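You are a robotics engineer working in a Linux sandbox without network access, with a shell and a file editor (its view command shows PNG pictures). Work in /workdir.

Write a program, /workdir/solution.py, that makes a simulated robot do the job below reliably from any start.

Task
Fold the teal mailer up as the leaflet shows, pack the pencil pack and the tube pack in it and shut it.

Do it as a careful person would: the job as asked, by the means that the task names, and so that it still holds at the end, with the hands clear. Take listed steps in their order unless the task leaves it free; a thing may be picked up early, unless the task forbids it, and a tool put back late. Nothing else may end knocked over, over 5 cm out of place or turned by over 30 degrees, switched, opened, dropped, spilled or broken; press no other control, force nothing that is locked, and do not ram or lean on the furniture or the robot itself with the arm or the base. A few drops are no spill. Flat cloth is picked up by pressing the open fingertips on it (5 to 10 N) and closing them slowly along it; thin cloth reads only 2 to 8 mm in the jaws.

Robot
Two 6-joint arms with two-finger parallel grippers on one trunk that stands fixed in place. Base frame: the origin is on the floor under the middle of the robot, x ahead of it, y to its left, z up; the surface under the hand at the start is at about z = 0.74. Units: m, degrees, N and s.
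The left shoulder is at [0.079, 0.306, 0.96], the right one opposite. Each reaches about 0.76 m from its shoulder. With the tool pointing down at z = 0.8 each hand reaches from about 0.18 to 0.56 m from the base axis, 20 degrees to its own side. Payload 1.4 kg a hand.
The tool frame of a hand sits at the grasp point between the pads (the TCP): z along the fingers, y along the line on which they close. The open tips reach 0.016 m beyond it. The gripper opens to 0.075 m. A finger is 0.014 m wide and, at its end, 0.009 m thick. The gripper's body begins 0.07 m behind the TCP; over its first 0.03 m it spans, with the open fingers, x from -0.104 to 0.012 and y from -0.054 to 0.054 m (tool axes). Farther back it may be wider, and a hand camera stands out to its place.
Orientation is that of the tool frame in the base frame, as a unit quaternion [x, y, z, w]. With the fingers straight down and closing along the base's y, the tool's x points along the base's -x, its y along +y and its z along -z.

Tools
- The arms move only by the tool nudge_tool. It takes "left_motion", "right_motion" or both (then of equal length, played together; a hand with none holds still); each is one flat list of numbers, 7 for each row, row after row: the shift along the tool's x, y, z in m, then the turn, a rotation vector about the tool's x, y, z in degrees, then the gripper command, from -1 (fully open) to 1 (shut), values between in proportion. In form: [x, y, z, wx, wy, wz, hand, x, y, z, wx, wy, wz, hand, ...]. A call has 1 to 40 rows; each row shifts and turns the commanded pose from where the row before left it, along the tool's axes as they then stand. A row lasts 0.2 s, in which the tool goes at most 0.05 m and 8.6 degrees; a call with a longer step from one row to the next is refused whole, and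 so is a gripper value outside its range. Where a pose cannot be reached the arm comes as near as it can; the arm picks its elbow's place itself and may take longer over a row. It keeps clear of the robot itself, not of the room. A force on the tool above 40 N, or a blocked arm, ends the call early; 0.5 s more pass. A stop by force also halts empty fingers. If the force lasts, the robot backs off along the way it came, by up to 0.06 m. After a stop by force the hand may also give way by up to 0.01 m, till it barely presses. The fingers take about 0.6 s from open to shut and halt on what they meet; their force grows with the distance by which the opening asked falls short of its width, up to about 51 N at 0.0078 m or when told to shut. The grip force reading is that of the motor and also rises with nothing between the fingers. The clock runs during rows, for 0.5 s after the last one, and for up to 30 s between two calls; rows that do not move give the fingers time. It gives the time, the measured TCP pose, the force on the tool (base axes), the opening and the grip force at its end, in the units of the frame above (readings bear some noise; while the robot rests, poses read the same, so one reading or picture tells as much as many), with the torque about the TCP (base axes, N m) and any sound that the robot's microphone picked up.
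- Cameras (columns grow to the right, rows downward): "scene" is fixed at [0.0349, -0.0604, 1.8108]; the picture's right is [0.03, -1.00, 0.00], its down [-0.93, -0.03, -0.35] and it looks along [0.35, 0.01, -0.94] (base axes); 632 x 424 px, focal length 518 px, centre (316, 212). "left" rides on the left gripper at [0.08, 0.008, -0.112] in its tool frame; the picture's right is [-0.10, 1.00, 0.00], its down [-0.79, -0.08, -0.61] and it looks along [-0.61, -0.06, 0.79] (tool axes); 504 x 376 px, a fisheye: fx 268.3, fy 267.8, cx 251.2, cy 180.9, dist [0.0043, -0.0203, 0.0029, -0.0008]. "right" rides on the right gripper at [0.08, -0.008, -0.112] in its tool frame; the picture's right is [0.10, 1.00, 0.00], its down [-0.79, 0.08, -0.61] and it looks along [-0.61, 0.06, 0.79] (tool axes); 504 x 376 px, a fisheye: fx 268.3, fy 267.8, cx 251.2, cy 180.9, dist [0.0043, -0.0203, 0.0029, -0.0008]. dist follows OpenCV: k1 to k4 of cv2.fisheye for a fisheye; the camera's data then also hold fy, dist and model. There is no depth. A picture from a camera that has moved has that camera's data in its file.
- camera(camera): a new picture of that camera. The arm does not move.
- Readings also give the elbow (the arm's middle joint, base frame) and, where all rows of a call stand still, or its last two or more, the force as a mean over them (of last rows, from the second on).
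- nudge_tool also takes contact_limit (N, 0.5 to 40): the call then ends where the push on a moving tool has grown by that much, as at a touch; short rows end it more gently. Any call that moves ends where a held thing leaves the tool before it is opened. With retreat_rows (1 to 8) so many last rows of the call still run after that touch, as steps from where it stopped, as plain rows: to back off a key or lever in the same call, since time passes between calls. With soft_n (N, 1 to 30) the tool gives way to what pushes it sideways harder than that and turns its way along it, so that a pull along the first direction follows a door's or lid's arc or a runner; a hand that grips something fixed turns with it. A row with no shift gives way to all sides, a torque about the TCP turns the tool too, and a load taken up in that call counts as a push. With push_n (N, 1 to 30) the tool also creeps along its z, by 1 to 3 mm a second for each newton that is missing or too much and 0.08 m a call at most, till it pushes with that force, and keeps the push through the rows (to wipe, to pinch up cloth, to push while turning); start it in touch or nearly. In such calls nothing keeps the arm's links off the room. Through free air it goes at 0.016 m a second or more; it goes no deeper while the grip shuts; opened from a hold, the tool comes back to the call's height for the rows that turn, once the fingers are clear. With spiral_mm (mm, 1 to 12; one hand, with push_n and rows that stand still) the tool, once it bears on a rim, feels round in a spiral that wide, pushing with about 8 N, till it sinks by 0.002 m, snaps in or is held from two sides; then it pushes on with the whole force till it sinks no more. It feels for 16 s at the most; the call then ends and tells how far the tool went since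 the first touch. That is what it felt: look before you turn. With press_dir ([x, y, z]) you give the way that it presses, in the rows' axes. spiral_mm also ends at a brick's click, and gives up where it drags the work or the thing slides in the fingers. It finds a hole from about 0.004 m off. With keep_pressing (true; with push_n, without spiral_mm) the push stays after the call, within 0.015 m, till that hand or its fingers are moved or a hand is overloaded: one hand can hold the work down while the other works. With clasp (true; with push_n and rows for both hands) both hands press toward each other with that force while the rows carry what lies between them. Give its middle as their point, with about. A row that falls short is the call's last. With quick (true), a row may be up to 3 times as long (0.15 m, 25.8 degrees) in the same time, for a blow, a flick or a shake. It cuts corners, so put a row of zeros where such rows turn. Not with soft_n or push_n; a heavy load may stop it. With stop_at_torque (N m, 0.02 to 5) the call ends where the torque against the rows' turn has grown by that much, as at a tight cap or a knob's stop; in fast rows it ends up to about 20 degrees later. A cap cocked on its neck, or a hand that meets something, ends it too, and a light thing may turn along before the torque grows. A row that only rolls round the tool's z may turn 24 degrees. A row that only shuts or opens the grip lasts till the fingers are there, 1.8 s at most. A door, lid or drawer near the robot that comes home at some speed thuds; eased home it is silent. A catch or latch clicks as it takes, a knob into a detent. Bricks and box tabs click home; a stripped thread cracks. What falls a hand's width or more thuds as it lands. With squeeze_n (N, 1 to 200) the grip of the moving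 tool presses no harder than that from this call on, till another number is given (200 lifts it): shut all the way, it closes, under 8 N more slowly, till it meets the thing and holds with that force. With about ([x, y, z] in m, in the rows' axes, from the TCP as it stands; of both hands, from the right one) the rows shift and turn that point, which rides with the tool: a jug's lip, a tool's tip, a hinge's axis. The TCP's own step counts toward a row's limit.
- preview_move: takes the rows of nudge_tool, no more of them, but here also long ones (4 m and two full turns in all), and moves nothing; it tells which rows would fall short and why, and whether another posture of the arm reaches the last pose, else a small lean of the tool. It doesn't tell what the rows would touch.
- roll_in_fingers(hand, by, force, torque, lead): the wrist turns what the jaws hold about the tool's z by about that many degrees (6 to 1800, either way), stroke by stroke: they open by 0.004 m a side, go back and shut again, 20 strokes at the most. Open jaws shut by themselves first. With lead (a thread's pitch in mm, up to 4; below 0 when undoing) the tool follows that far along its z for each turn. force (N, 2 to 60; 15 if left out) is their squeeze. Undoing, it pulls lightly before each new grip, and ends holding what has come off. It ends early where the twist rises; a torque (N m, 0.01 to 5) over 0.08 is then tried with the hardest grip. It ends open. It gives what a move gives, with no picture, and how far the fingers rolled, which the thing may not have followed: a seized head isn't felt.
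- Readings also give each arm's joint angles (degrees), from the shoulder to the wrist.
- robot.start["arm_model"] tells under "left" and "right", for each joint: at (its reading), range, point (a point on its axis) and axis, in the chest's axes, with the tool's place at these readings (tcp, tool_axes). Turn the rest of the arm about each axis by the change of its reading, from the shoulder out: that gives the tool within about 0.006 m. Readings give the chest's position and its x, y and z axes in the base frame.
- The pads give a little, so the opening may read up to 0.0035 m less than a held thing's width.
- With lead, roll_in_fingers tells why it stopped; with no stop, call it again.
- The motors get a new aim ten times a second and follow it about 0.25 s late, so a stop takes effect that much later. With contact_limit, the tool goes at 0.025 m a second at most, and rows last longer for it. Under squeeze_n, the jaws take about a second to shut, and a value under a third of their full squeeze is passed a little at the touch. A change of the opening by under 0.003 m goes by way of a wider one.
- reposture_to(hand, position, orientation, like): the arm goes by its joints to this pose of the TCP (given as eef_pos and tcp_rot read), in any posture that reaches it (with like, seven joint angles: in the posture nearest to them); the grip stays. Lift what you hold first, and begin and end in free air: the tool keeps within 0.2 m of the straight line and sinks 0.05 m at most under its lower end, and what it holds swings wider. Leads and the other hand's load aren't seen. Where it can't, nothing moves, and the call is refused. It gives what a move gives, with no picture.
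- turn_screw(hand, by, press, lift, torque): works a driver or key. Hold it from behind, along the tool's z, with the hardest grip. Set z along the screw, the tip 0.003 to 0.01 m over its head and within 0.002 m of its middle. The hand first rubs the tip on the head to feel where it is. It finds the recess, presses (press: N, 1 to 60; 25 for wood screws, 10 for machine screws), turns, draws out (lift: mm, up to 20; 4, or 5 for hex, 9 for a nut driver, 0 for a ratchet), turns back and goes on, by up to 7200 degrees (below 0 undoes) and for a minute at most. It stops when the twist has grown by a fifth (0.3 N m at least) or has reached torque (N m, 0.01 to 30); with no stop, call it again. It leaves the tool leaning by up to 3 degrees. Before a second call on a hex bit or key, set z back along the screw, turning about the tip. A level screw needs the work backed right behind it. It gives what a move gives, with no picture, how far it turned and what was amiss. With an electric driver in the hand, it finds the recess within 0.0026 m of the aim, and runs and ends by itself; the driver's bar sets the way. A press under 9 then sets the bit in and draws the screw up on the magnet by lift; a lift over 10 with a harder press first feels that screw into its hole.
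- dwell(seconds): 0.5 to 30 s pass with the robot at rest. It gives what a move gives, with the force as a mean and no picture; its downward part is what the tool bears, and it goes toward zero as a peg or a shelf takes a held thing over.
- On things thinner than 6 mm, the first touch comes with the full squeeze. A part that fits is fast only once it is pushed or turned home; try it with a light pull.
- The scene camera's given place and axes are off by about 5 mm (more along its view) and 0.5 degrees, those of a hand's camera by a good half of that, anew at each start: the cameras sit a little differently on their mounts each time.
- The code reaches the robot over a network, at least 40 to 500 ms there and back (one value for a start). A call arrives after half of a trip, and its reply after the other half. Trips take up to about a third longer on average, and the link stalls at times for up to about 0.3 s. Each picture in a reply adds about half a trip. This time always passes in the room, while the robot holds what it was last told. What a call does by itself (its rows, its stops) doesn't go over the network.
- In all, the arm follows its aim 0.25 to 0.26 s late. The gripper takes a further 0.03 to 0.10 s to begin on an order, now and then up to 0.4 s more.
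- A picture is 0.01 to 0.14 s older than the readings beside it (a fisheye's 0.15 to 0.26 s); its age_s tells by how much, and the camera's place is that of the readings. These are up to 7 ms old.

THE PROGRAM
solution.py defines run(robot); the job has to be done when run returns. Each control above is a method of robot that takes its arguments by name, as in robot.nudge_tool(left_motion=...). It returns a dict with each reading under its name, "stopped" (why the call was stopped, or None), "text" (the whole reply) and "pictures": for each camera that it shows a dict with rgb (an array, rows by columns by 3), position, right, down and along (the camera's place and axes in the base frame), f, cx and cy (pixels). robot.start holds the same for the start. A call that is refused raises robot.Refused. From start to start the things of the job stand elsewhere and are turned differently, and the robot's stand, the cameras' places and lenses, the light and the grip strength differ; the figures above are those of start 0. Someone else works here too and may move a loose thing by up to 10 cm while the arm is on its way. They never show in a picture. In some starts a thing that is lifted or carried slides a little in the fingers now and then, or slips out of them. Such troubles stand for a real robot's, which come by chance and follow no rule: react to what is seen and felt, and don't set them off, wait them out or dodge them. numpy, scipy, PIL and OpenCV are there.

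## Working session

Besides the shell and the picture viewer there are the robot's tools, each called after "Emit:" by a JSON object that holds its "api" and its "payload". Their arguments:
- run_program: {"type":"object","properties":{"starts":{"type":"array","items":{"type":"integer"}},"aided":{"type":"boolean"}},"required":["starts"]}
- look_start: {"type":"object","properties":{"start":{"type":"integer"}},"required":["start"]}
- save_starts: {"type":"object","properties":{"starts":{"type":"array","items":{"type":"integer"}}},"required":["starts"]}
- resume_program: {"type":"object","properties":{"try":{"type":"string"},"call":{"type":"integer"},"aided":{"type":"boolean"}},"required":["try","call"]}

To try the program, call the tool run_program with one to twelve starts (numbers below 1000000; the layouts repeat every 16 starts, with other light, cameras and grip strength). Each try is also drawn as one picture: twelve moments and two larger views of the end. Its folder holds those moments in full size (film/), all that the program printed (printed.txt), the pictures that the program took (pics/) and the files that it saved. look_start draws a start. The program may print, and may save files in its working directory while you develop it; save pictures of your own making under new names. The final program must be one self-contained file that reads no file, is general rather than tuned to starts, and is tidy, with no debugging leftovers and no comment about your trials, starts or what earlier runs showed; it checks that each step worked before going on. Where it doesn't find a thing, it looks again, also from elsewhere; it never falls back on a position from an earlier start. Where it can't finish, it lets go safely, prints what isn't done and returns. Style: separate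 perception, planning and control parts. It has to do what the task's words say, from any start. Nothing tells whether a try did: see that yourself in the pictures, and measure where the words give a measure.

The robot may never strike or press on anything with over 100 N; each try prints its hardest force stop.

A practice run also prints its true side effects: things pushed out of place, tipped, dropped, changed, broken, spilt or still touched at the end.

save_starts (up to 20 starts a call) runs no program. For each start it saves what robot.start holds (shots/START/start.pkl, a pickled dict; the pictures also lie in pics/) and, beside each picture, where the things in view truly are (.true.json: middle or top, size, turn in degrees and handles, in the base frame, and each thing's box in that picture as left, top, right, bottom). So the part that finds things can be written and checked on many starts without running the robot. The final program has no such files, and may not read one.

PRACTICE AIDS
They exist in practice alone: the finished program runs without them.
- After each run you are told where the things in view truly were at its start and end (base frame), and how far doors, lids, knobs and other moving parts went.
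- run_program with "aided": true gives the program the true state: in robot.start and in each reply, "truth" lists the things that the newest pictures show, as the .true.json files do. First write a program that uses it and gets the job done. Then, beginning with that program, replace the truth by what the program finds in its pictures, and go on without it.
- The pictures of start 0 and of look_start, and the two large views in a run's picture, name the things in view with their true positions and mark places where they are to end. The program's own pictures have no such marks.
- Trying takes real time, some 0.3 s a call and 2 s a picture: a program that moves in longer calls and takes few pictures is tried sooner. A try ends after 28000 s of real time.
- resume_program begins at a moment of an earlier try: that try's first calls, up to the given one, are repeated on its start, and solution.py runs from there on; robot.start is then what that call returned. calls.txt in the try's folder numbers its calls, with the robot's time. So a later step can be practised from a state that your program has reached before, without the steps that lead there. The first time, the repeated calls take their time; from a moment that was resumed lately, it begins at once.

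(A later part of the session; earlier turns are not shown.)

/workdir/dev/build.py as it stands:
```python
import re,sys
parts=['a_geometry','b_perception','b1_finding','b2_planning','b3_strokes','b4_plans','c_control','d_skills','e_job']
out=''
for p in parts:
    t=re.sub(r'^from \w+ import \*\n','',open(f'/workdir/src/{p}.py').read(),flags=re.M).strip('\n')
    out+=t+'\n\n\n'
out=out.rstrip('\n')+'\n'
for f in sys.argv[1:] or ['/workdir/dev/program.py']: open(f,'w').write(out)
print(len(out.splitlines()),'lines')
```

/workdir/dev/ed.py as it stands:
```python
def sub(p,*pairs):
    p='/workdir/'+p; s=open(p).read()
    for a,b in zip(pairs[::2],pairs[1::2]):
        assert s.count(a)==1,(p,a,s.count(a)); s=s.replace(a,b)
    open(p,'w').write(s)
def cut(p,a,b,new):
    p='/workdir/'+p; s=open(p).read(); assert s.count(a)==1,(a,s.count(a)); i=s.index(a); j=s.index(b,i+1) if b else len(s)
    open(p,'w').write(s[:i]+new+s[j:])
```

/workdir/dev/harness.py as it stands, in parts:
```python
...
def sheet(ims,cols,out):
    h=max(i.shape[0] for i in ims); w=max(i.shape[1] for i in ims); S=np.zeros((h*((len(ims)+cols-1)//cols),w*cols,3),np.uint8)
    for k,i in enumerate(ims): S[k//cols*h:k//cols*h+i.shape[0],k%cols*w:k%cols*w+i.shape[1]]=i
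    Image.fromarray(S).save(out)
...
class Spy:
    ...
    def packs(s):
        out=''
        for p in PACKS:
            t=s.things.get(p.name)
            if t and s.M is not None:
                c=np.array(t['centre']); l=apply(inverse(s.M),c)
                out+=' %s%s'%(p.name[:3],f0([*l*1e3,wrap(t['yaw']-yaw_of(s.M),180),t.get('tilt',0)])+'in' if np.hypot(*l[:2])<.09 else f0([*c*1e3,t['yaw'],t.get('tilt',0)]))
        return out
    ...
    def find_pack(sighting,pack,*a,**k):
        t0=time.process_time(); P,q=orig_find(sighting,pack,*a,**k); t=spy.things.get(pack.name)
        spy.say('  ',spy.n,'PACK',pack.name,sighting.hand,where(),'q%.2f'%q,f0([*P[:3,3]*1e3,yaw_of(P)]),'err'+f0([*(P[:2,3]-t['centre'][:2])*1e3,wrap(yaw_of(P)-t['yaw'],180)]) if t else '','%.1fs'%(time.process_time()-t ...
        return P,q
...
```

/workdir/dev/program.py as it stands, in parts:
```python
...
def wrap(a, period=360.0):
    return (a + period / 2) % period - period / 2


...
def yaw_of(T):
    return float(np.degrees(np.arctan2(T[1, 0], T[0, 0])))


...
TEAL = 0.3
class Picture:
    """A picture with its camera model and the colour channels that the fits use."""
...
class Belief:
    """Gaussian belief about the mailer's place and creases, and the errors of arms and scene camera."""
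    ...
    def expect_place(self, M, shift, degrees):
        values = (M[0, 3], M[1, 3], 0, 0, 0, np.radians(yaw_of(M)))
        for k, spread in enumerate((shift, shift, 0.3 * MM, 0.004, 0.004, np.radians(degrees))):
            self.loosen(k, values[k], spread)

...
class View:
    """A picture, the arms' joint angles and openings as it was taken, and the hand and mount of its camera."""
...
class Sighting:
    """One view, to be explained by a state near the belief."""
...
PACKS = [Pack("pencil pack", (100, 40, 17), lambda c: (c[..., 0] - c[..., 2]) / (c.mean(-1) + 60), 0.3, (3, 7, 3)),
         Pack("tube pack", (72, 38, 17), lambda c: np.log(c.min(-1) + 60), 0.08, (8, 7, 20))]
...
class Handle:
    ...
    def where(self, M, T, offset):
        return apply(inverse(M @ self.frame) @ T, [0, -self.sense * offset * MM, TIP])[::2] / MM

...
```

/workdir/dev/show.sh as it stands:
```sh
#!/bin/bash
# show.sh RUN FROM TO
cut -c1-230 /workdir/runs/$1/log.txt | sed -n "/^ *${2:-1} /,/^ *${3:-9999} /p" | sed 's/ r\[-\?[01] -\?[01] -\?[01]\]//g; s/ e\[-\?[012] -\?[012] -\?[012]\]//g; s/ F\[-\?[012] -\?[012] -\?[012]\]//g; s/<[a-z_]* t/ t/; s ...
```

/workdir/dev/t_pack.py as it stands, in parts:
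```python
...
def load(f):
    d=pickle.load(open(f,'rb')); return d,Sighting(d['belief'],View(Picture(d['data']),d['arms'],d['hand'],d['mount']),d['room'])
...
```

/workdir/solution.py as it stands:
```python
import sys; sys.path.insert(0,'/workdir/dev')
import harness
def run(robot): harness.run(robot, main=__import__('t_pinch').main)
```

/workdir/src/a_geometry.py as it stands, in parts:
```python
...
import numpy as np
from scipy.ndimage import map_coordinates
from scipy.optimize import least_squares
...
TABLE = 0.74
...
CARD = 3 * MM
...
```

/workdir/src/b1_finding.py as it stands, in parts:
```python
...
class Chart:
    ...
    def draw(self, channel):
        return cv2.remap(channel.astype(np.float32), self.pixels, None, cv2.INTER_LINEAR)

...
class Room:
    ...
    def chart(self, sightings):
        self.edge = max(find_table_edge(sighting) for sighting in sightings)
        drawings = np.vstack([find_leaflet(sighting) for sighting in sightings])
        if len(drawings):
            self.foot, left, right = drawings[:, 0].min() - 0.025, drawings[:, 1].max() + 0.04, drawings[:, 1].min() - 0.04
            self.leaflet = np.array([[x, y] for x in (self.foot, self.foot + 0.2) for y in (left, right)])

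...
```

```bash
cd /workdir; bash dev/show.sh 074_start7 145 200 | cut -c1-200
```

```text
   145 LOOK right survey:4<back_wall good n117 s0.76 a0.97 dM[1 3 -1]  ['lid'] 4.4s
STEP 3 fold the first side wall call 145 t360 wall 747 [363 -40 -179] back=82 be+=-39 be-=-39 front=59 fe+=-2 fe-=-2* in-=24* lid=-39 tuck=12 pen[406 367 748 0 0] tub[496 -408 748 48 0]
   HOP pinch None hold ('front', 'right', -1, -30, 0) True 88 to [365 0 -90] goal [365 0 -90] margin 21 0.0s
146 approach:4 t370/752 [363 -40 -179]  |R[30 -76 87] w39.9 
   147 LOOK right approach:5<clamp good n115 s0.80 a0.98 dM[1 2 -1]  ['back'] 4.4s
148 clamp:10 t376/761 [363 -40 -179]  |R[31 -75 36] w39.9 
149 clamp:11 t384/771 [362 -40 -179] back=80 be+=-38 be-=-38 front=87 lid=-40 |R[29 -52 42] w3.0 
150 carry:2 t388/777 [366 2 -90]tilt1  |R[42 -31 43] w3.0 
151 bend:2 t390/780 [362 2 -89] front=67 |R[32 -69 38] w3.0 
152 release:6 t391/781 [362 2 -89]  |R[32 -69 39] w29.7 
153 release:7 t392/782 [362 2 -89]  |R[29 -87 81] w29.7 
154 approach:4 t394/783 [362 2 -89]  |R[60 -79 83] w34.6 
   155 LOOK right approach:5<hold_front good n95 s0.77 a0.98 dM[3 5 -1] be- -41/-37 ['tuck'] 3.6s
156 hold_front:3 t400/792 [367 3 -88]  |R[59 -55 8] e[1 -3 -1] w34.7 
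157 hold_front:4 t401/794 [364 4 -89] front=90 |R[57 -52 9] w2.7 
158 hold_front:6 t402/796 [364 3 -89]  |R[58 -52 8] F[-1 -2 11] w2.7 
159 approach:4 t406/802 [365 3 -89]  |L[-124 -85 69] w0.1 |R[58 -52 8] F[-2 -2 11] w2.7 
   160 LOOK left approach:5<turn_ear good n115 s0.81 a0.97 dM[6 4 -0]   1.8s
161 turn_ear:9 t410/810 [365 3 -89]  |L[-116 -77 19] w0.1 |R[56 -55 8] F[-1 -1 11] w2.7 
162 turn_ear:9 t411/812 [365 3 -89] fe-=20 |L[-119 -49 18] w0.1 |R[56 -55 8] F[-1 -1 11] w2.7 
163 turn_ear:9 t413/818 [366 3 -90] fe+=-0 fe-=169 in-=20 top-=-1 |L[-57 -36 19] e[1 -4 -0] w0.1 |R[57 -54 8] F[-0 -2 13] w2.7 
164 turn_ear:9 t416/821 [366 3 -90] fe-=87 in-=18 |L[-125 -7 77] e[0 3 1] w0.1 |R[57 -54 8] F[-0 -2 11] w2.7 
165 approach:4 t418/824 [366 3 -90]  |L[-125 -81 71] e[1 4 1] w0.1 |R[56 -54 8] F[-0 -1 11] w2.7 
   166 LOOK left approach:5<turn_ear good n141 s0.90 a0.98 dM[6 3 -0] back 84/80 be- -41/-36 in- 26/18  1.8s
167 approach:4 t425/840 [366 3 -90]  |L[-162 105 60] w0.1 |R[57 -53 8] F[0 -1 12] w2.7 
   168 LOOK left approach:5<turn_ear good n128 s0.84 a0.95 loc[-2 -3 -1] dM[3 5 0] back 85/80 be- -41/-36 in- 24/18  2.6s
169 turn_ear:9 t429/855 [366 3 -90]  |L[-103 102 21] e[-0 0 -3] w0.1 |R[60 -55 8] F[-1 -1 12] w2.7 
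170 turn_ear:9 t431/860 [366 3 -89] be-=24 |L[-115 49 22] F[0 4 -0] w0.1 |R[60 -55 8] F[-0 -1 12] w2.7 
171 turn_ear:9 t434/867 [366 2 -90]tilt1 back=74 be-=152 front=92 |L[-53 36 27] e[6 5 6] w0.1 |R[60 -55 8] F[-2 -0 10] w2.7 
172 turn_ear:9 t436/874 [366 2 -89] back=79 be-=77 |L[-125 11 76] w0.1 |R[60 -55 8] F[-0 -1 12] w2.7 
173 approach:4 t441/885 [366 2 -89]  |L[-160 105 60] w0.1 |R[60 -55 8] F[-1 -2 12] w2.7 
   174 LOOK left approach:5<turn_ear sound n117 s0.87 a0.93 dM[1 6 -1] back 84/79 be- 84/77 in- 24/18  3.4s
175 approach:4 t450/908 [366 2 -89]  |L[-82 31 87] e[3 -1 -1] w34.1 |R[62 -56 8] F[-1 -1 12] w2.7 
   176 LOOK left approach:5<stand_back_wall good n111 s0.75 a0.97 dM[3 5 -1] back 83/79 lid -46/-42 ['back'] 4.2s
177 stand_back_wall:5 t457/928 [366 2 -89] be-=90 |L[-83 31 43] w1.5 |R[60 -56 8] F[-1 -1 13] w2.7 
178 stand_back_wall:6 t458/932 [366 2 -89] back=89 |L[-84 24 39] F[-0 2 4] w1.5 |R[60 -56 8] F[-1 -1 11] w2.7 
179 stand_back_wall:7 t460/936 [366 2 -89] back=82 be-=77 |L[-85 29 39] w29.5 |R[60 -56 8] F[-1 -2 12] w2.7 
180 stand_back_wall:8 t461/938 [366 2 -89] be+=-36 |L[-85 28 85] w29.5 |R[60 -56 8] F[-1 -0 12] w2.7 
181 approach:4 t464/945 [366 2 -89]  |L[-240 -10 59] w0.3 |R[60 -56 8] F[-0 -2 12] w2.7 
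   182 LOOK left approach:5<roll_wall good n138 s0.77 a0.96 dM[1 4 -1] back 87/82  2.6s
183 roll_wall:6 t468/958 [366 2 -89]  |L[-227 -9 13] w0.3 |R[62 -54 8] F[-1 -1 11] w2.7 
184 roll_wall:7 t469/962 [367 0 -90]tilt9 front=90 out+=3 top+=5 |R[63 -53 19] e[0 1 6] F[-2 0 5] w2.7 
185 roll_wall:8 t471/965 [367 0 -90]tilt9  |L[-189 -11 22] w0.3 
186 roll_wall:9 t473/971 [367 1 -90] in-=28 out+=1 out-=5 top+=1 top-=2 |R[61 -54 8] F[3 -2 10] w2.7 
187 roll_wall:12 t477/981 [367 1 -90] back=79 be-=88 fe-=89 in-=91 out-=85 top-=13 |L[-67 -6 50] e[4 4 2] F[-1 0 3] w49.7 |R[62 -54 8] F[2 -1 11] w2.7 
188 roll_wall:13 t480/988 [368 1 -90] back=82 be-=107 fe-=118 in-=121 out-=91 top-=2 |L[-62 -7 45] e[19 3 20] r[-1 -7 0] F[-3 -3 10] w40.4 |R[62 -54 8] F[0 -1 12] w2.7 
189 roll_wall:14 t482/992 [368 1 -90] be-=90 fe-=91 in-=133 top-=24 |L[-74 -3 31] e[14 7 11] r[1 -4 -0] F[1 -0 5] w24.3 |R[62 -54 8] F[1 -1 11] w2.7 
190 roll_wall:15 t484/996 [368 1 -90] in-=126 top-=42 |L[-76 -3 26] e[9 7 7] r[2 -2 0] w15.6 |R[61 -54 8] F[1 -1 13] w2.7 
SETBACK roll_wall:16 the side wall is not doubled up in the jaws
END [368 1 -90] back=82 be+=-36 be-=90 front=91 fe-=90 in-=126 lid=-42* out-=90 top-=42 tuck=12* pen[406 367 748 0 0] tub[496 -408 748 48 0]
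wall {'nudge_tool': 792, 'camera': 74} cpu 123
```

```bash
cd /workdir; for s in 0 1 2 4 5 6 8 9 10 12 13 15; do echo "== $s"; grep -v "^END\|^wall" runs/075_start$s/printed.txt | cut -c1-150 | grep " A " ; done; for r in 074_start7 074_start14 073_start3; do grep "crease_front" runs/$r/log.txt | grep -o "front=[0-9]*" | tr '\n' ' '; echo; done
```

```text
== 0
inner+ A r m37 0/74.6/30 x10 1/61.8/30 8/61.1/24 22/60.1/25 0/74.6/1
== 1
inner+ A r m10 1/74.4/29 x6 1/65.6/30 6/64.9/26 23/63.8/26 0/75.0/1
== 2
front A r m16 0/74.6/23 x-0 0/69.2/25 8/68.9/24 3/50.4/21 3/74.8/3
inner- A r m10 0/74.3/30 x7 0/63.0/31 6/62.3/29 21/61.7/27 0/74.6/2
== 4
== 5
tuck A r m18 0/74.3/29 x3 0/68.0/29 10/67.5/25 68/53.6/23 31/74.9/1
== 6
inner+ A r m18 0/74.5/30 x4 1/67.9/30 6/67.4/28 23/66.4/27 0/74.8/3
== 8
inner+ A r m44 0/74.3/30 x4 STOP stopped in row 3 (right hand): the force
== 9
inner+ A l m20 1/74.7/29 x6 1/63.4/27 8/62.9/25 22/61.7/26 0/74.8/1
== 10
inner+ A r m10 1/74.2/26 x1 1/70.0/26 7/69.8/26 26/67.8/25 1/75.1/4
== 12
== 13
inner+ A r m18 0/74.6/30 x11 0/67.7/29 6/58.0/26 20/57.8/28 0/74.6/3
== 15
front=86 front=143 front=88 front=76 
front=86 front=143 front=89 front=77 
front=85 front=143 front=88 front=76 
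```

```bash
cd /workdir; for r in 074_start14 073_start3 072_start11 072_start3; do echo $r; grep "STEP [34]\|roll_wall\|stand_back_wall:[5-8]\|SETBACK\|stay_on\|let_go" runs/$r/log.txt | grep -v LOOK | cut -c1-175 | sed 's/<[a-z_]* t/ t/; s/ e\[-\?[012] -\?[012] -\?[012]\]//g; s/ r\[-\?[01] -\?[01] -\?[01]\]//g' | head -34; done
```

```text
074_start14
SETBACK take:13 the tube pack is no longer there
15 let_go:6 t56/121 [467 -59 139]  |L[309 -52 171] F[-0 0 -0] w74.7 
SETBACK clamp:10<hop stopped in row 6 (left hand): the force on the tool passed its limit at 40 N (the readings are from after the stop); the commanded pose is now the measure
34 let_go:6 t108/218 [464 -57 139]  |L[235 -55 96] F[-1 0 -2] w59.6 {'stops so far': '1, the hardest at 40 N'}
STEP 3 fold the first side wall call 100 t264 wall 576 [393 -40 179] back=82 be+=-40 be-=-40 front=60 fe+=-3 fe-=-3* in+=19 lid=-40 tuck=11 pen[416 358 748 -179 0] tub[526 -35
132 stand_back_wall:5 t358/776 [414 11 -89] be-=90 |L[-85 32 42] e[0 -3 -3] F[1 0 1] w1.7 |R[57 -59 9] F[-0 -1 12] w2.4 {'stops so far
133 stand_back_wall:6 t360/778 [414 11 -89] back=93 |L[-84 22 37] e[1 -3 -3] F[1 4 0] w1.7 |R[57 -59 9] F[0 1 11] w2.4 {'stops so far
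134 stand_back_wall:7 t362/781 [414 11 -89] back=82 be-=80 |L[-86 25 38] e[-1 -2 -4] F[0 -1 -0] w29.5 |R[57 -59 9] F[-0 -0 12] w2.4 {'
135 stand_back_wall:8 t363/783 [414 11 -89]  |L[-85 29 86] F[1 1 0] w29.5 |R[57 -59 9] F[-1 -0 11] w2.4 {'stops so far': '1
136 approach:4 t366/787 [414 11 -89]  |L[-242 -13 60] e[-2 -3 -0] F[1 -1 0] w0.1 |R[57 -59 9] F[-0 -0 10] w2.4 {'stops so far': '1, th
138 roll_wall:6 t369/794 [414 11 -89]  |L[-230 -13 14] e[-2 -3 -0] F[-1 -1 1] w0.1 |R[57 -59 9] F[1 -0 11] w2.4 {'stops so far': '1, t
139 roll_wall:7 t370/797 [416 9 -89]tilt9 out+=3 top+=4 |R[58 -56 21] e[-1 2 8] F[-1 -1 6] w2.4 {'stops so far': '1, the hardest at 40 N'}
140 roll_wall:8 t372/799 [416 9 -89]tilt9 out-=3 |L[-193 -14 22] e[-3 -4 0] F[-1 1 -2] w0.1 {'stops so far': '1, the hardest at 40 N'}
141 roll_wall:9 t374/803 [417 9 -89] in-=6 out+=1 out-=13 top+=1 top-=7 |R[57 -58 9] F[2 0 9] w2.4 {'stops so far': '1, the hardest at 40 N'}
142 roll_wall:12 t378/810 [417 9 -89] back=80 be-=90 fe-=90 in-=37 out-=90 top-=63 |L[-74 -11 49] e[-3 -1 0] F[-3 -1 3] w50.4 |R[58 -59 9] r[-0 
143 roll_wall:13 t381/815 [417 9 -89] in-=104 |L[-85 -11 24] e[-5 -1 -1] F[-0 -1 2] w32.5 |R[57 -59 9] F[3 -1 11] w2.4 {'stops so far
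144 roll_wall:14 t383/818 [417 9 -89] in-=118 |L[-87 -9 20] F[-2 -1 1] w13.7 |R[57 -59 9] F[3 0 11] w2.4 {'stops so far': '1
145 roll_wall:15 t384/821 [417 9 -89] top-=60 |L[-84 -10 17] F[2 2 1] w9.1 |R[57 -59 9] F[1 -1 10] w2.4 {'stops so far': '1
146 stay_on_wall:2 t386/824 [417 9 -89]  |L[-84 -10 17] F[2 2 -0] w8.7 |R[57 -59 9] F[1 -1 10] w2.4 {'stops so far': '1, t
147 stay_on_wall:3 t387/825 [416 9 -89]  |L[-84 -11 15] e[0 -1 -3] F[1 1 8] w8.7 |R[57 -59 9] F[2 0 10] w2.4 {'stops so far': '1, th
148 let_go:6 t390/829 [417 9 -89]  |L[-84 -11 15] e[0 -1 -3] F[1 1 8] w8.7 |R[92 -61 82] F[-1 0 -0] w29.6 {'stops so far': '1, the h
STEP 4 fold the second side wall call 148 t390 wall 829 [417 9 -89] back=80 be+=-37* be-=90 front=91 fe-=90 in+=19 in-=119 lid=-42* out-=90 top-=60 tuck=11* pen[416 358 748 -1
165 approach:4 t437/941 [417 11 -89]  |L[-86 -11 16] e[-1 -0 -3] F[0 1 8] w8.7 |R[241 -10 61] F[0 1 -0] w0.4 {'stops so far': '1, the 
167 roll_wall:6 t441/952 [417 11 -89]  |L[-87 -9 16] e[-1 -0 -3] F[1 0 7] w8.7 |R[229 -13 13] e[1 -3 -1] F[1 -0 1] w0.4 {'stops so far': '1, t
168 roll_wall:7 t443/956 [417 17 -88]tilt8  |L[-92 -9 17] e[-3 -1 -2] F[1 1 -0] w8.7 {'stops so far': '1, the hardest at 40 N'}
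169 roll_wall:8 t444/959 [417 17 -88]tilt8  |R[190 -13 23] e[0 -3 1] F[0 2 -1] w0.4 {'stops so far': '1, the hardest at 40 N'}
170 roll_wall:9 t446/963 [417 14 -88] in+=24 out+=6 top+=3 |L[-88 -11 16] e[-2 -2 -3] F[-1 -2 10] w8.7 {'stops so far': '1, the hardest at 40 N'}
171 roll_wall:12 t450/972 [418 14 -88] be+=88 fe+=89 in+=88 out+=86 top+=14 |L[-87 -10 16] e[-2 -2 -3] F[-2 -1 10] w8.7 |R[68 -13 51] e[-3 -3 2] 
172 roll_wall:13 t453/977 [418 13 -88] back=82 be+=108 fe+=100 in+=119 out+=91 top+=1 |L[-87 -11 15] e[-1 -2 -3] F[-1 -4 11] w8.7 |R[64 -12 46] e[-16 -2 21
173 roll_wall:14 t455/981 [419 13 -88] be+=90 fe+=90 in+=137 top+=10 |L[-87 -11 16] e[-1 -2 -3] F[-1 -3 10] w8.7 |R[73 -8 39] e[-14 2 19] r[1 5 0] F[-3 0 4
174 roll_wall:15 t457/987 [419 13 -88] in+=130 top+=33 |L[-87 -11 16] e[-1 -2 -3] F[-2 -3 11] w8.7 |R[76 -8 34] e[-9 2 15] r[1 3 1] F[-1 -1 4] w15.9 {'stop
SETBACK roll_wall:16 the side wall is not doubled up in the jaws
175 let_go:6 t460/992 [418 14 -87]tilt2 be-=80 fe-=87 in+=125 in-=72 out-=52 top+=45 top-=34 |L[-87 -24 103] F[-0 1 -1] w32.4 {'stops so far': '1
176 let_go:6 t462/996 [398 -8 -86]tilt20 be+=84 front=78 fe+=84 in+=91 out+=66 top+=24 |R[84 -24 122] F[1 -1 -1] w36.8 {'stops so far': '1, the h
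073_start3
STEP 3 fold the first side wall call 96 t245 wall 314 [390 -44 179] back=84 be+=-40 be-=-40 front=63 fe+=-4 fe-=-4* in+=23 lid=-40 tuck=11 pen[392 351 748 69 0] tub[409 -462 7
128 stand_back_wall:5 t340 [411 -2 -91] be-=90 |L[-84 34 46] F[1 0 1] w1.6 |R[58 -52 9] F[1 0 11] w2.5 
129 stand_back_wall:6 t341 [411 -2 -91] back=93 |L[-83 24 41] F[1 3 2] w1.6 |R[58 -52 9] F[-1 0 11] w2.5 
130 stand_back_wall:7 t343 [411 -2 -91] back=84 be-=83 |L[-85 29 40] F[-1 -1 0] w29.7 |R[58 -52 9] F[-0 -1 12] w2.5 
131 stand_back_wall:8 t344 [411 -2 -91]  |L[-85 30 86] e[-0 3 -0] F[1 1 -1] w29.7 |R[58 -52 9] F[-1 -0 11] w2.5 
132 approach:4 t347 [411 -2 -91]  |L[-240 -13 59] e[-0 -3 -1] F[-1 0 1] w0.1 |R[58 -52 9] F[0 -1 11] w2.5 
134 roll_wall:6 t352 [411 -2 -91]  |L[-227 -12 15] F[-1 -0 2] w0.1 |R[58 -51 9] F[-0 -1 11] w2.5 
135 roll_wall:7 t354 [412 -4 -92]tilt9 out+=3 top+=4 |R[60 -50 20] e[-1 3 7] F[-1 0 4] w2.5 
136 roll_wall:8 t355 [412 -4 -92]tilt9 out-=3 |L[-191 -13 21] e[-1 -3 -1] F[-2 2 -1] w0.1 
137 roll_wall:9 t357 [412 -5 -92] in-=7 out+=1 out-=12 top+=1 top-=7 |R[60 -51 9] F[2 -1 11] w2.5 
138 roll_wall:12 t362 [413 -6 -92] back=82 be-=90 fe-=90 in-=12 out-=90 top-=77 |L[-69 -10 52] e[1 0 3] F[-0 -1 2] w50.1 |R[60 -51 9]
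139 roll_wall:13 t365 [413 -6 -92] in-=75 top-=88 |L[-80 -10 27] F[-0 0 2] w33.6 |R[60 -51 9] F[2 -0 12] w2.5 
140 roll_wall:14 t367 [413 -5 -92] in-=111 top-=70 |L[-82 -8 27] e[6 2 7] F[-2 0 2] w12.4 |R[60 -51 9] F[3 -2 14] w2.5 
141 roll_wall:15 t369 [413 -5 -92] in-=104 top-=76 |L[-80 -8 24] e[4 2 6] F[2 1 4] w9.3 |R[60 -51 9] F[2 -1 12] w2.5 
142 stay_on_wall:2 t370 [413 -5 -92]  |L[-80 -8 24] e[4 2 6] F[1 0 2] w8.7 |R[60 -51 9] F[2 -2 11] w2.5 
143 stay_on_wall:3 t372 [413 -5 -92]  |L[-80 -9 23] e[4 1 4] F[-0 0 8] w8.7 |R[60 -51 9] F[1 -1 12] w2.5 
144 let_go:6 t375 [413 -5 -92]  |L[-81 -9 23] e[4 1 4] F[-1 -2 10] w8.7 |R[94 -50 83] F[-1 1 -1] w29.5 
STEP 4 fold the second side wall call 144 t375 wall 665 [413 -5 -92] back=83 be+=-38* be-=90 front=91 fe-=90 in+=22 in-=104 lid=-43* out-=90 top-=76 tuck=11* pen[392 351 748 6
072_start11
SETBACK clamp:8 the front flap lies too low to be clamped
28 let_go:6 t78 [420 -96 -115]  |R[-32 -158 105] F[-1 -2 -0] w59.7 
SETBACK check_clamp:1 the front flap is not in the jaws
072_start3
SETBACK check_clamp:1 the front flap is not in the jaws
50 let_go:6 t146 [453 -73 -135]  |L[31 -103 119] F[1 1 -0] w24.0 
SETBACK check_clamp:1 the front flap is not in the jaws
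```

```bash
cd /workdir; for s in 0 1 2 4 5 6 8 9 10 12 13 15; do grep -B2 "passed its limit" runs/075_start$s/log.txt | grep "^[0-9]" | sed "s/{'stopped': 'stopped in/ STOP/; s/ (\(left\|right\) hand).*hardest//; s/{'stops.*//; s/^/$s: /" | cut -c1-170; done | head -50
```

```text
0: 17  t55/168 [343 -154 -101]  |R[34 189 5] e[-1 5 2] r[1 0 -0] F[0 -1 1] w75.3 
0: 18  t57/170 [343 -154 -101]  |R[40 189 -1] e[5 0 -3] r[0 -1 1] F[2 -9 23] w74.0 
0: 19  t59/172 [346 -155 -101]  |R[36 193 2] e[1 4 3] r[2 -0 1] F[-1 -1 1] w55.8  STOP row 5 (right hand): the force on the tool passed its limit at 40 N (the readings ar
8: 17  t60/164 [305 -113 -81]  |R[133 -3 7] e[2 -3 4] r[-1 -0 0] F[-1 -1 7] w74.8 
8: 18  t62/166 [305 -113 -81]  |R[137 -4 2] e[3 -4 0] r[-1 -3 1] F[-8 -1 29] w74.3 
8: 19  t63/168 [305 -113 -82]  |R[136 -7 7] e[-1 -7 5] r[-2 -1 0] F[0 1 -1] w67.1  STOP row 3 (right hand): the force on the tool passed its limit at 40 N (the readings a
8: 22  t70/174 [304 -108 -82]  |R[137 3 4] e[8 3 1] r[0 -2 0] F[1 -1 8] w74.3 
8: 23  t72/177 [304 -108 -82]  |R[141 3 1] e[5 3 -1] r[0 -3 0] F[-7 -3 31] w74.6 
8: 24  t73/178 [305 -109 -82]  |R[137 -1 7] e[-4 -1 5] r[-1 -1 -0] F[-1 1 1] w71.8  STOP row 1 (right hand): the force on the tool passed its limit at 40 N (the readings 
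10: 12  t42/136 [434 147 -73]  |L[-33 -39 -1] e[-3 -6 -3] r[-3 -0 0] F[-1 7 25] w74.0 
10: 13  t45/139 [431 146 -73]  |L[-33 -48 -3] e[-3 -9 -2] r[-4 -0 0] F[1 4 27] w59.3 
10: 14  t48/144 [431 146 -73]  |L[-34 -46 3] e[-4 8 6] r[4 2 0] F[-0 0 0] w59.3  STOP row 11 (left hand): the force on the tool passed its limit at 40 N (the readings are
10: 19  t59/156 [427 145 -73]  |L[-31 -55 -2] e[-1 -10 -1] r[-4 -1 0] F[1 6 26] w59.9 
10: 20  t62/162 [426 145 -73]  |L[-31 -56 -3] e[-1 4 -0] r[0 1 0] F[-1 1 25] w57.2 
10: 21  t63/163 [426 145 -73]  |L[-34 -54 3] e[-4 4 5] r[36 20 -8] F[1 1 1] w56.6  STOP row 1 (left hand): the force on the tool passed its limit at 40 N (the readings ar
10: 54  t140/274 [428 149 -74]  |L[-131 -35 9] e[3 -5 6] r[-2 -0 0] F[1 -1 15] w74.8 
10: 55  t142/276 [428 149 -74]  |L[-135 -40 -3] e[-4 -10 -5] r[-2 4 -1] F[8 -1 30] w73.9 
10: 56  t143/277 [426 151 -74]  |L[-136 -44 5] e[-1 -14 8] r[-3 3 -0] F[1 0 1] w67.9  STOP row 3 (left hand): the force on the tool passed its limit at 40 N (the readings
12: 27  t81/234 [378 -143 -68]  |R[138 -74 6] e[5 -44 -4] r[-9 -0 -1] F[-3 2 18] w74.5 
12: 28  t82/235 [378 -143 -68]  |R[137 -74 4] e[9 -44 1] r[-10 -1 -1] F[-4 2 23] w74.5 
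12: 29  t84/236 [378 -143 -68]  |R[134 -81 10] e[-3 -51 8] r[-12 -1 -1] F[-0 -0 1] w75.1  STOP row 5 (right hand): the force on the tool passed its limit at 43 N (the rea
```

```bash
cd /workdir; cat src/b1_finding.py; grep "PACK\|SETBACK\|ROOM" runs/075_start15/log.txt | cut -c1-140 | head -20;  grep "PACK" runs/074_start14/log.txt | cut -c1-140
```

```text
from b_perception import *


class Chart:
    """A picture redrawn as a plan of the things at one height."""

    def __init__(self, sighting, height, step, middle=(0.47, 0.0), half=(0.39, 0.7)):
        self.picture, self.camera = sighting.picture, sighting.camera(sighting.belief.x)
        self.height, self.step, self.origin = height, step, np.subtract(middle, half)
        xs, ys = (np.arange(0, 2 * h, step) + o for h, o in zip(half, self.origin))
        self.points = np.stack([*np.meshgrid(xs, ys, indexing="ij"), np.full((len(xs), len(ys)), height)], -1)
        self.pixels = self.picture.project(self.camera, self.points).astype(np.float32)
        self.seen = self.draw(sighting.free & sighting.table) > 0.99

    def draw(self, channel):
        return cv2.remap(channel.astype(np.float32), self.pixels, None, cv2.INTER_LINEAR)

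    def cells(self, points):
        """The columns and rows that these points cover."""
        eye = self.camera[:3, 3]
        cast_down = eye + (points - eye) * (eye[2] - self.height) / np.maximum(eye[2] - points[..., 2:], 0.02)
        return ((cast_down[..., :2] - self.origin) / self.step)[..., ::-1]

    def mailer(self, M, angles):
        return [self.cells(apply(T, panel.outline)) for T, panel in zip(panel_poses(M, angles), PANELS)]


def locate_mailer(sighting):
    """Where a mailer with the believed creases best covers the teal of a picture, and the share that it covers."""
    chart, angles = Chart(sighting, TABLE, 5 * MM), sighting.belief.x[Belief.ANGLES]
    votes = (np.where(chart.draw(sighting.picture.teal) > TEAL, 1, -1) * chart.seen).astype(np.float32)
    size = 2 * int(0.3 / chart.step) + 1
    near = cv2.boxFilter(np.maximum(votes, 0), -1, (size // 3, size // 3), borderType=cv2.BORDER_CONSTANT)
    spot, yaws = chart.points[np.unravel_index(near.argmax(), near.shape)], range(-180, 180, 6)
    for _ in range(2):
        results = []
        for yaw in yaws:
            shape = fill((size, size), [cells - chart.cells(spot) + size // 2 for cells in chart.mailer(table_pose(*spot[:2], yaw), angles)])
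            score = cv2.filter2D(votes, -1, shape.astype(np.float32), borderType=cv2.BORDER_CONSTANT)
            results.append((score.max(), yaw, score.argmax(), shape.sum()))
        best = max(results)
        spot = chart.points.reshape(-1, 3)[best[2]]
        yaws = {result[1] + d for result in sorted(results)[-8:] for d in (-2, 0, 2)}
    return table_pose(*spot[:2], best[1]), best[0] / (best[3] + 1)


def track(belief, view, room, random):
    """The best fit to a view: near the belief, else farther from it, else wherever the teal is."""
    fit = Sighting(belief, view, room).fit(random)
    if fit.amiss or not fit.good:
        loose = copy.deepcopy(belief)
        for name in fit.amiss[:4]:
            loose.expect_angle(name, belief.angle(name), 20)
        if fit.agreement < 0.93 or fit.share < 0.6:
            loose.disturb(0.02, 8)
        fit = max(fit, Sighting(loose, view, room).fit(random), key=lambda f: f.merit + 6 * (f is fit))
        if fit.agreement < 0.85 or not fit.sound:
            loose = copy.deepcopy(belief)
            loose.expect_place(locate_mailer(fit.sighting)[0], 0.015, 6)
            fit = max(fit, Sighting(loose, view, room).fit(random), key=lambda f: f.merit + 15 * (f is fit))
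    return fit


def find_leaflet(sighting):
    """Points on the leaflet's lowest drawings: the teal that is not the mailer's."""
    chart, belief = Chart(sighting, TABLE + 0.015, 4 * MM, (0.65, 0), (0.3, 0.7)), sighting.belief
    mailer = fill(chart.seen.shape, chart.mailer(belief.place(), belief.x[Belief.ANGLES]))
    rest = (chart.draw(sighting.picture.teal) > 0.22) & chart.seen & (cv2.dilate(mailer, np.ones((9, 9))) == 0)
    rest = cv2.morphologyEx(rest.astype(np.uint8), cv2.MORPH_OPEN, np.ones((4, 4)))
    count, labels = cv2.connectedComponents(cv2.dilate(rest, np.ones((25, 25))))
    if rest.sum() < 100:
        return np.zeros((0, 2))
    drawings = chart.points[(labels == 1 + np.bincount(labels[rest > 0])[1:].argmax()) & (rest > 0), :2]
    return drawings[drawings[:, 0] < drawings[:, 0].min() + 0.08]


def find_table_edge(sighting):
    """How far ahead the table begins: the farthest long straight border before the robot."""
    chart = Chart(sighting, TABLE, 4 * MM, (0.23, 0), (0.15, 0.6))
    colour = np.log(chart.draw(sighting.picture.rgb) + 12)
    usable = chart.seen & (cv2.dilate(chart.draw(sighting.picture.teal), np.ones((3, 3))) < 0.2)
    change = abs(colour[4:] - colour[:-4]).max(2)
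    for row in reversed(range(len(change))):
        both = usable[row] & usable[row + 4]
        if both.sum() > 30 and np.median(change[row, both]) > 0.12:
            return float(chart.points[row, 0, 0])
    return float(chart.points[0, 0, 0])


class Pack:
    """One of the things to be packed: its size, how much a colour looks like its top, and its place in the box."""

    def __init__(self, name, size, likeness, contrast, berth):
        self.name, self.size, self.likeness, self.contrast = name, np.array(size) * MM, likeness, contrast
        self.berth = np.array(berth) * MM

    def points(self, P):
        return apply(P, np.array([[u, v, 1] for u in np.linspace(-0.5, 0.5, 7) for v in (-0.5, 0, 0.5)]) * self.size)


PACKS = [Pack("pencil pack", (100, 40, 17), lambda c: (c[..., 0] - c[..., 2]) / (c.mean(-1) + 60), 0.3, (3, 7, 3)),
         Pack("tube pack", (72, 38, 17), lambda c: np.log(c.min(-1) + 60), 0.08, (8, 7, 20))]


def pack_peaks(chart, pack, yaws):
    """For each yaw, the place on the chart where the four sides of a pack are clearest, and how clear they are."""
    look = pack.likeness(chart.draw(chart.picture.rgb)).astype(np.float32)
    teal = chart.draw(chart.picture.teal) > TEAL
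    if chart.height < TABLE + pack.size[2] + CARD / 2 and (chart.seen & ~teal).any():
        look[cv2.dilate(teal.astype(np.uint8), np.ones((3, 3))) > 0] = np.median(look[chart.seen & ~teal])
    layers = np.dstack([look, chart.seen.astype(np.float32)])
    span = np.arange(-int(0.062 / chart.step), int(0.062 / chart.step) + 1) * chart.step
    size = int(np.hypot(*look.shape))
    for yaw in yaws:
        spin = np.array([[cosd(yaw), sind(yaw)], [-sind(yaw), cosd(yaw)]])
        to_chart = np.column_stack([spin, np.array(look.shape[::-1]) / 2 - spin @ [size // 2, size // 2]])
        turned = cv2.warpAffine(layers, to_chart, (size, size), flags=cv2.INTER_LINEAR | cv2.WARP_INVERSE_MAP)
        sides = []
        for axis, sense in ((0, 1), (0, -1), (1, 1), (1, -1)):
            out = sense * span - pack.size[axis] / 2
            across = -out * np.exp(-0.5 * (out / (1.4 * min(chart.step, 2.5 * MM))) ** 2)
            across, along = across / across.clip(0).sum(), abs(span) < pack.size[1 - axis] / 2 - 2 * MM
            fall, seen = (cv2.sepFilter2D(turned[..., k], -1, *(along / along.sum(), kernel)[::1 - 2 * axis])
                          for k, kernel in enumerate((across, abs(across))))
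            sides.append(np.tanh(fall / pack.contrast) * (seen > 0.95 * abs(across).sum()))
        values = np.mean(sides, 0) * 0.6 + np.min(sides, 0) * 0.4
        cell = to_chart @ [*np.unravel_index(values.argmax(), values.shape)[::-1], 1]
        yield float(values.max()), yaw, chart.origin + cell[::-1] * chart.step


def find_pack(sighting, pack, room, base=TABLE, near=None, radius=0.16):
    """The pose of a pack lying at the height base, from the four sides of its top, and how clear they are."""
    top = base + pack.size[2]
    chart = Chart(sighting, top, 3.5 * MM, *(((0.46, 0), (0.32, 0.62)) if near is None else (near[:2], (radius, radius))))
    chart.seen &= chart.points[..., 0] > room.edge - 0.015
    for spot in room.empty.get(pack, []) * (near is None):
        chart.seen &= np.linalg.norm(chart.points[..., :2] - spot[:2], axis=2) > 0.03
    _, yaw, middle = max(pack_peaks(chart, pack, range(0, 180, 9)), key=lambda peak: peak[0])
    peaks = list(pack_peaks(Chart(sighting, top, 1.5 * MM, middle, (0.07, 0.07)), pack, np.arange(yaw - 9, yaw + 10, 1.5)))
    quality = max(peak[0] for peak in peaks)
    weights = [max(peak[0] - 0.95 * quality, 0) + 1e-12 for peak in peaks]
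    yaw, middle = (np.average([peak[k] for peak in peaks], 0, weights) for k in (1, 2))
    return pose([*middle, base], turn(UP, yaw)), quality


class Room:
    """What stands around the mailer: the table's near edge, the leaflet's footprint, and the packs outside and in it."""

    def __init__(self):
        self.edge, self.foot, self.leaflet = 0.0, 0.9, np.zeros((0, 2))
        self.packs, self.packed, self.empty = {}, {}, {}

    def chart(self, sightings):
        self.edge = max(find_table_edge(sighting) for sighting in sightings)
        drawings = np.vstack([find_leaflet(sighting) for sighting in sightings])
        if len(drawings):
            self.foot, left, right = drawings[:, 0].min() - 0.025, drawings[:, 1].max() + 0.04, drawings[:, 1].min() - 0.04
            self.leaflet = np.array([[x, y] for x in (self.foot, self.foot + 0.2) for y in (left, right)])

    def leaflet_points(self):
        ys = np.arange(self.leaflet[1, 1], self.leaflet[0, 1] + 0.02, 0.02) if len(self.leaflet) else []
        return np.reshape([[self.foot + 0.8 * up, y, TABLE + up] for up in np.arange(0, 0.25, 0.02) for y in ys], (-1, 3))

    def solids(self, M):
        """The corners of each pack, loose or in the mailer at M."""
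        corners = np.array(list(itertools.product((-0.5, 0.5), (-0.5, 0.5), (0, 1))))
        return [apply(P, corners * pack.size) for pack, P in [*self.packs.items(), *((pack, M @ P) for pack, P in self.packed.items())]]

    def points(self, but=None):
        return np.vstack([self.leaflet_points()] + [pack.points(P) for pack, P in self.packs.items() if pack is not but])
   ROOM edge 0.176 foot 0.605 [ 0.15 -0.3 ]
   ROOM edge 0.176 foot 0.605 [ 0.16 -0.29]
   4 PACK pencil pack None find:13<find_things q0.08 [253 258 740 91] err[10 -3 -32] 1.3s
   4 PACK pencil pack right find:13<find_things q0.50 [243 246 740 138] err[0 -15 15] 1.6s
   4 PACK pencil pack left find:13<find_things q0.33 [255 263 740 102] err[12 2 -21] 1.6s
   6 PACK pencil pack None find:13<find_things q0.06 [379 -237 740 31] err[136 -498 88] 1.2s
   7 PACK pencil pack left find:13<find_things q0.03 [418 -226 740 44] err[175 -487 -79] 1.2s
   8 PACK pencil pack right find:13<find_things q0.07 [387 -234 740 172] err[144 -495 49] 1.3s
   10 PACK pencil pack None find:13<find_things q0.26 [258 233 740 123] err[15 -28 -0] 1.4s
   11 PACK pencil pack left find:13<find_things q0.03 [288 127 740 21] err[45 -134 78] 1.2s
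   12 PACK pencil pack right find:13<find_things q0.08 [392 -250 740 167] err[149 -511 44] 1.4s
   14 PACK pencil pack None find:13<find_things q0.05 [513 -97 740 -8] err[270 -358 49] 1.5s
   15 PACK pencil pack left find:13<find_things q0.22 [279 251 740 41] err[36 -10 -82] 1.3s
   16 PACK pencil pack right find:13<find_things q0.08 [377 -212 740 55] err[134 -473 -68] 1.3s
   4 PACK pencil pack None find:13<find_things q0.89 [337 203 740 8] err[-2 2 1] 1.6s
   4 PACK tube pack None find:13<find_things q0.76 [263 208 740 55] err[-263 564 72] 1.3s
   4 PACK tube pack right find:13<find_things q0.61 [304 121 740 64] err[-222 477 81] 1.3s
   4 PACK tube pack left find:13<find_things q0.89 [263 185 740 132] err[-263 541 -31] 1.1s
   6 PACK pencil pack left spot:3<take q0.92 [341 202 740 7] err[2 1 0] 0.5s
   14 PACK tube pack left spot:3<take q0.51 [418 269 740 44] err[-108 625 61] 0.5s
   19 PACK tube pack None find:13<clear_the_way q0.91 [546 -342 740 77] err[20 14 -86] 1.5s
```

```bash
cd /workdir; cat dev/t_pack.py; ls shots | tr '\n' ' '; ls runs/074_start14/views | head -12 | tr '\n' ' '; python - <<'E'
import sys,pickle; sys.path.insert(0,'dev')
from harness import *
ims=[]
for r,ns in (('074_start14',(2,3,4,19)),('075_start15',(2,3,4,15))):
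    for n in ns:
        try: d=pickle.load(open('runs/%s/views/%03d.pkl'%(r,n),'rb'))
        except Exception as e: print(r,n,e); continue
        im=d['data']['rgb']; ims.append(cv2.resize(im,(504,376 if im.shape[1]==504 else 338)))
sheet(ims,4,'tmp/a.png')
E
```

```text
import sys,glob; sys.path.insert(0,'/workdir/dev')
from harness import *
import json
def load(f):
    d=pickle.load(open(f,'rb')); return d,Sighting(d['belief'],View(Picture(d['data']),d['arms'],d['hand'],d['mount']),d['room'])
if __name__=='__main__':
  for f in sys.argv[1:]:
    d,s=load(f)
    for p in PACKS:
        t0=time.time(); P,q=find_pack(s,p,d['room']); t=d['things'][p.name]
        print(f[-30:],p.name,'q%.2f'%q,f0([*(P[:2,3]-t['centre'][:2])*1e3,wrap(yaw_of(P)-t['yaw'],180)]),'%.1f'%(time.time()-t0))
0 1 10 11 12 13 14 15 16 17 18 19 2 20 21 22 23 24 25 26 27 28 29 3 30 31 4 5 6 7 8 9 002.jpg 002.pkl 003.jpg 003.pkl 004.jpg 004.pkl 006.pkl 014.pkl 017.jpg 017.pkl 018.jpg 018.pkl 
```

View /workdir/tmp/a.png

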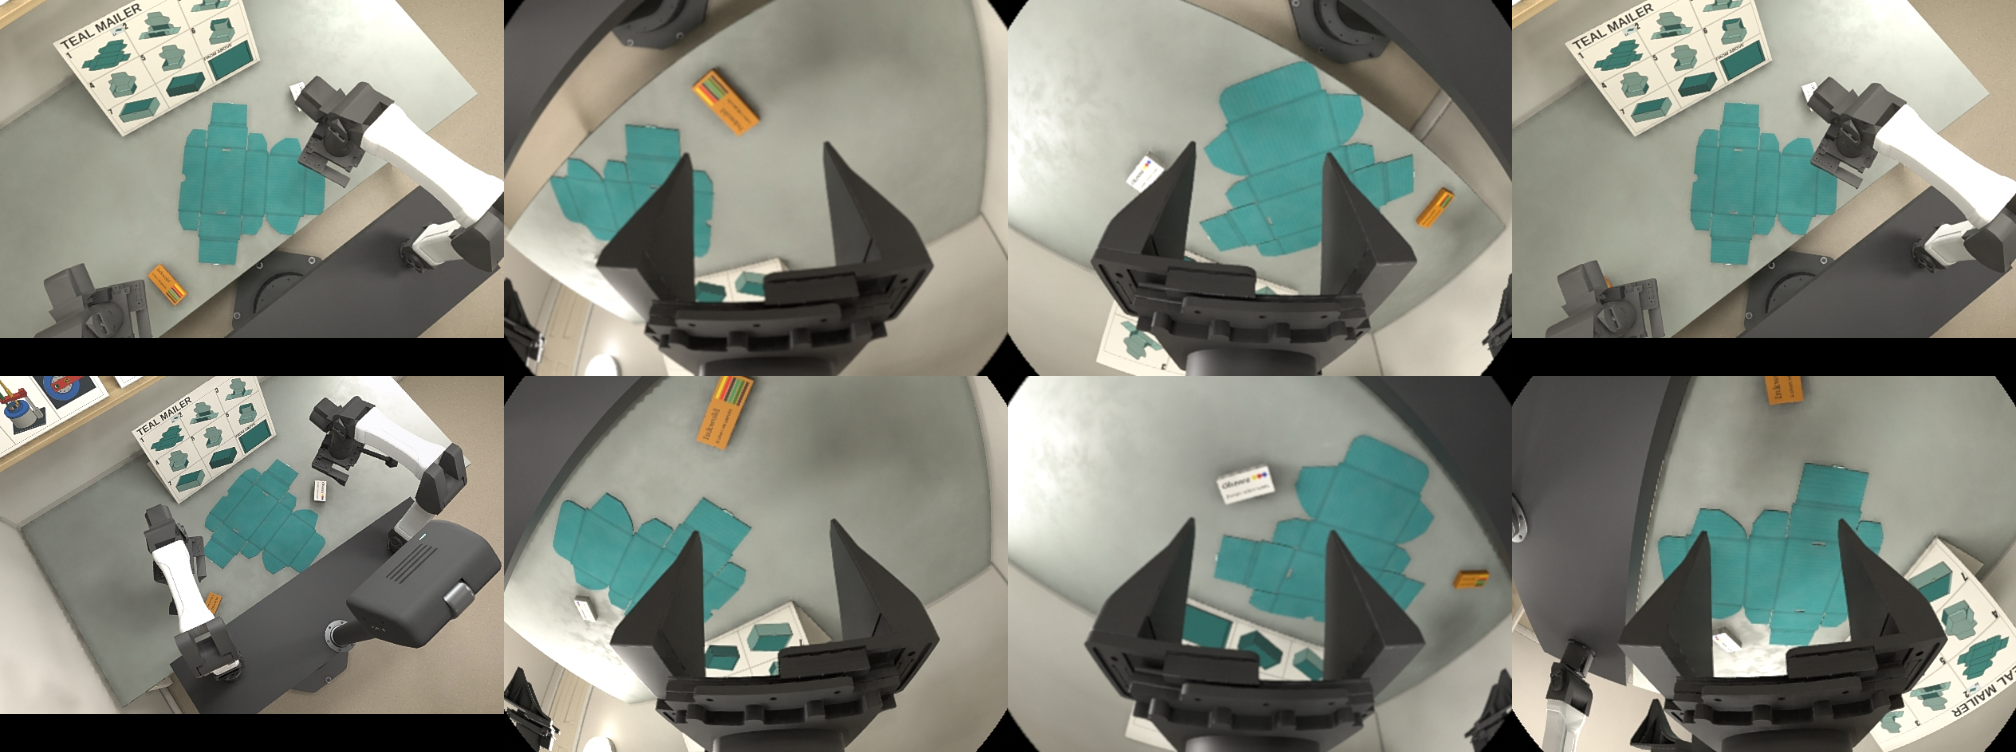

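```bash
cd /workdir; python - <<'E'
import json,glob
for s in range(16):
    seen={}
    for f in glob.glob('shots/%d/pics/*.true.json'%s)+glob.glob('shots/%d/pics/*.true.json'%(s+16)):
        d=json.load(open(f)); d=d if isinstance(d,list) else d.get('things',d)
        for t in d:
            if t['name'] in('pencil pack','tube pack','teal mailer'): seen[t['name']]=[round(x*1e3) for x in t['centre'][:2]]+[round(t['yaw'])]
    print(s,*[seen.get(n) for n in ('teal mailer','pencil pack','tube pack')])
E
cat > dev/t_pack.py <<'E'
import sys,glob; sys.path.insert(0,'/workdir/dev')
from harness import *
from multiprocessing import Pool
def load(f):
    d=pickle.load(open(f,'rb')); return d,Sighting(d['belief'],View(Picture(d['data']),d['arms'],d['hand'],d['mount']),d['room'])
def one(f):
    d=pickle.load(open(f,'rb'))
    if not any(k in d['where'] for k in ('find','more_views','survey','spot','genexpr')): return []
    st=pickle.load(open(f.split('/views')[0]+'/step1.pkl','rb')) if os.path.exists(f.split('/views')[0]+'/step1.pkl') else None
    if d['M'] is None: return []
    if d['room'].edge==0:
        later=pickle.load(open(sorted(glob.glob(f.split('/views')[0]+'/views/*.pkl'))[-1],'rb')); d['room'].edge=later['room'].edge; d['belief'].x[:]=later['belief'].x
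        d['belief'].expect_place(d['M'],.001,1); d['belief'].x[Belief.ANGLES]=0
    s=Sighting(d['belief'],View(Picture(d['data']),d['arms'],d['hand'],d['mount']),d['room']); out=[]
    for p in PACKS:
        t=d['things'].get(p.name)
        if not t: continue
        d['room'].empty={}
        P,q=find_pack(s,p,d['room']); e=np.linalg.norm(P[:2,3]-t['centre'][:2])*1e3
        out.append((p.name,f[5:],d['hand'],q,e,abs(wrap(yaw_of(P)-t['yaw'],180))))
    return out
if __name__=='__main__':
    fs=sorted(f for r in sys.argv[1:] for f in glob.glob('runs/%s/views/*.pkl'%r))
    with Pool(8) as pool: res=sum(pool.map(one,fs,1),[])
    pickle.dump(res,open('tmp/packs.pkl','wb'))
    for p in PACKS:
        r=[x for x in res if x[0]==p.name]; good=[x for x in r if x[4]<30 and x[5]<20]; bad=[x for x in r if x not in good]
        print(p.name,len(r),'good q:',np.histogram([x[3] for x in good],[-1,.3,.4,.5,.6,.7,.8,.9,1.1])[0],'bad q:',np.histogram([x[3] for x in bad],[-1,.3,.4,.5,.6,.7,.8,.9,1.1])[0])
        for x in sorted(bad,key=lambda x:-x[3])[:5]: print('   ',x[1],x[2],'q%.2f e%.0f a%.0f'%x[3:])
E
nproc; time python dev/t_pack.py '075_*' '074_*' '073_*'
```

```text
0 [343, -154, -101] [491, 234, 89] [560, -453, -72]
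1 [432, 87, -90] [622, 324, 5] [609, -161, 160]
2 [414, -2, 67] [414, 299, 69] [459, -219, 69]
3 [352, -3, -92] [392, 351, 69] [495, -210, 126]
4 [532, -37, 60] [551, 300, 153] [566, -289, 9]
5 [521, -236, 157] [375, 171, 87] [605, -475, 69]
6 [419, -23, -88] [596, 212, -102] [580, -294, -120]
7 [317, 65, -131] [396, 304, 31] [466, -244, 23]
8 [302, -113, -81] [283, 226, -61] [562, -282, -2]
9 [497, 101, -133] [546, 373, 124] [508, -160, -11]
10 [434, 146, -73] [550, 419, 118] [585, -52, -85]
11 [420, -96, -115] [562, 269, -137] [618, -369, 166]
12 [364, -69, -70] [457, 299, 68] [619, -341, -15]
13 [470, -169, 135] [485, 175, -83] [610, -422, -37]
14 [467, -59, 139] [339, 201, -173] [526, -356, 163]
15 [437, -29, 108] [243, 261, 123] [362, -258, 140]
2multiprocessing.pool.RemoteTraceback: 
"""
Traceback (most recent call last):
  File "/workdir/dev/t_pack.py", line 11, in one
    if d['room'].edge==0:
       ~^^^^^^^^
KeyError: 'room'
"""

The above exception was the direct cause of the following exception:

Traceback (most recent call last):
  File "/workdir/dev/t_pack.py", line 24, in <module>
    with Pool(8) as pool: res=sum(pool.map(one,fs,1),[])
                                  ~~~~~~~~^^^^^^^^^^
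KeyError: 'room'

real	2m19.145s
user	4m32.036s
sys	0m3.272s
```

```bash
cd /workdir; python - <<'E'
import sys; sys.path.insert(0,'dev')
from ed import *
sub('src/b1_finding.py','''    teal = chart.draw(chart.picture.teal) > TEAL
    if chart.height < TABLE + pack.size[2] + CARD / 2 and (chart.seen & ~teal).any():
        look[cv2.dilate(teal.astype(np.uint8), np.ones((3, 3))) > 0] = np.median(look[chart.seen & ~teal])
''','''    ground = chart.seen & ((chart.draw(chart.picture.teal) < TEAL) | (chart.height > TABLE + pack.size[2] + CARD / 2))
    if ground.any():
        stride = round(0.014 / chart.step)
        level = median_filter(np.where(ground, look, np.median(look[ground]))[::stride, ::stride], 11)
        look = np.maximum(look, cv2.resize(level, look.shape[::-1]) - pack.contrast / 4)
''')
sub('src/a_geometry.py','import map_coordinates','import map_coordinates, median_filter')
E
python dev/build.py; sed -i 's/Pool(8)/Pool(2)/' dev/t_pack.py; time python dev/t_pack.py '075_*' '074_*'
```

```text
2264 lines
pencil pack 130 good q: [ 8  6  8  7  4  9 23  3] bad q: [57  5  0  0  0  0  0  0]
    075_start9/views/007.pkl left q0.38 e5 a23
    075_start15/views/003.pkl left q0.33 e12 a21
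    074_start7/views/004.pkl right q0.32 e27 a36
    075_start9/views/008.pkl right q0.31 e18 a42
    074_start0/views/003.pkl left q0.31 e17 a33
tube pack 130 good q: [ 0  0  0  0  5  1  4 44] bad q: [ 0  6 43 20  6  1  0  0]
    074_start14/views/019.pkl None q0.76 e37 a28
    075_start12/views/016.pkl right q0.67 e15 a24
    075_start4/views/002.pkl None q0.66 e562 a34
    074_start7/views/002.pkl None q0.65 e270 a87
    075_start2/views/002.pkl None q0.63 e517 a17
real	2m2.603s
user	4m1.334s
sys	0m1.349s
```

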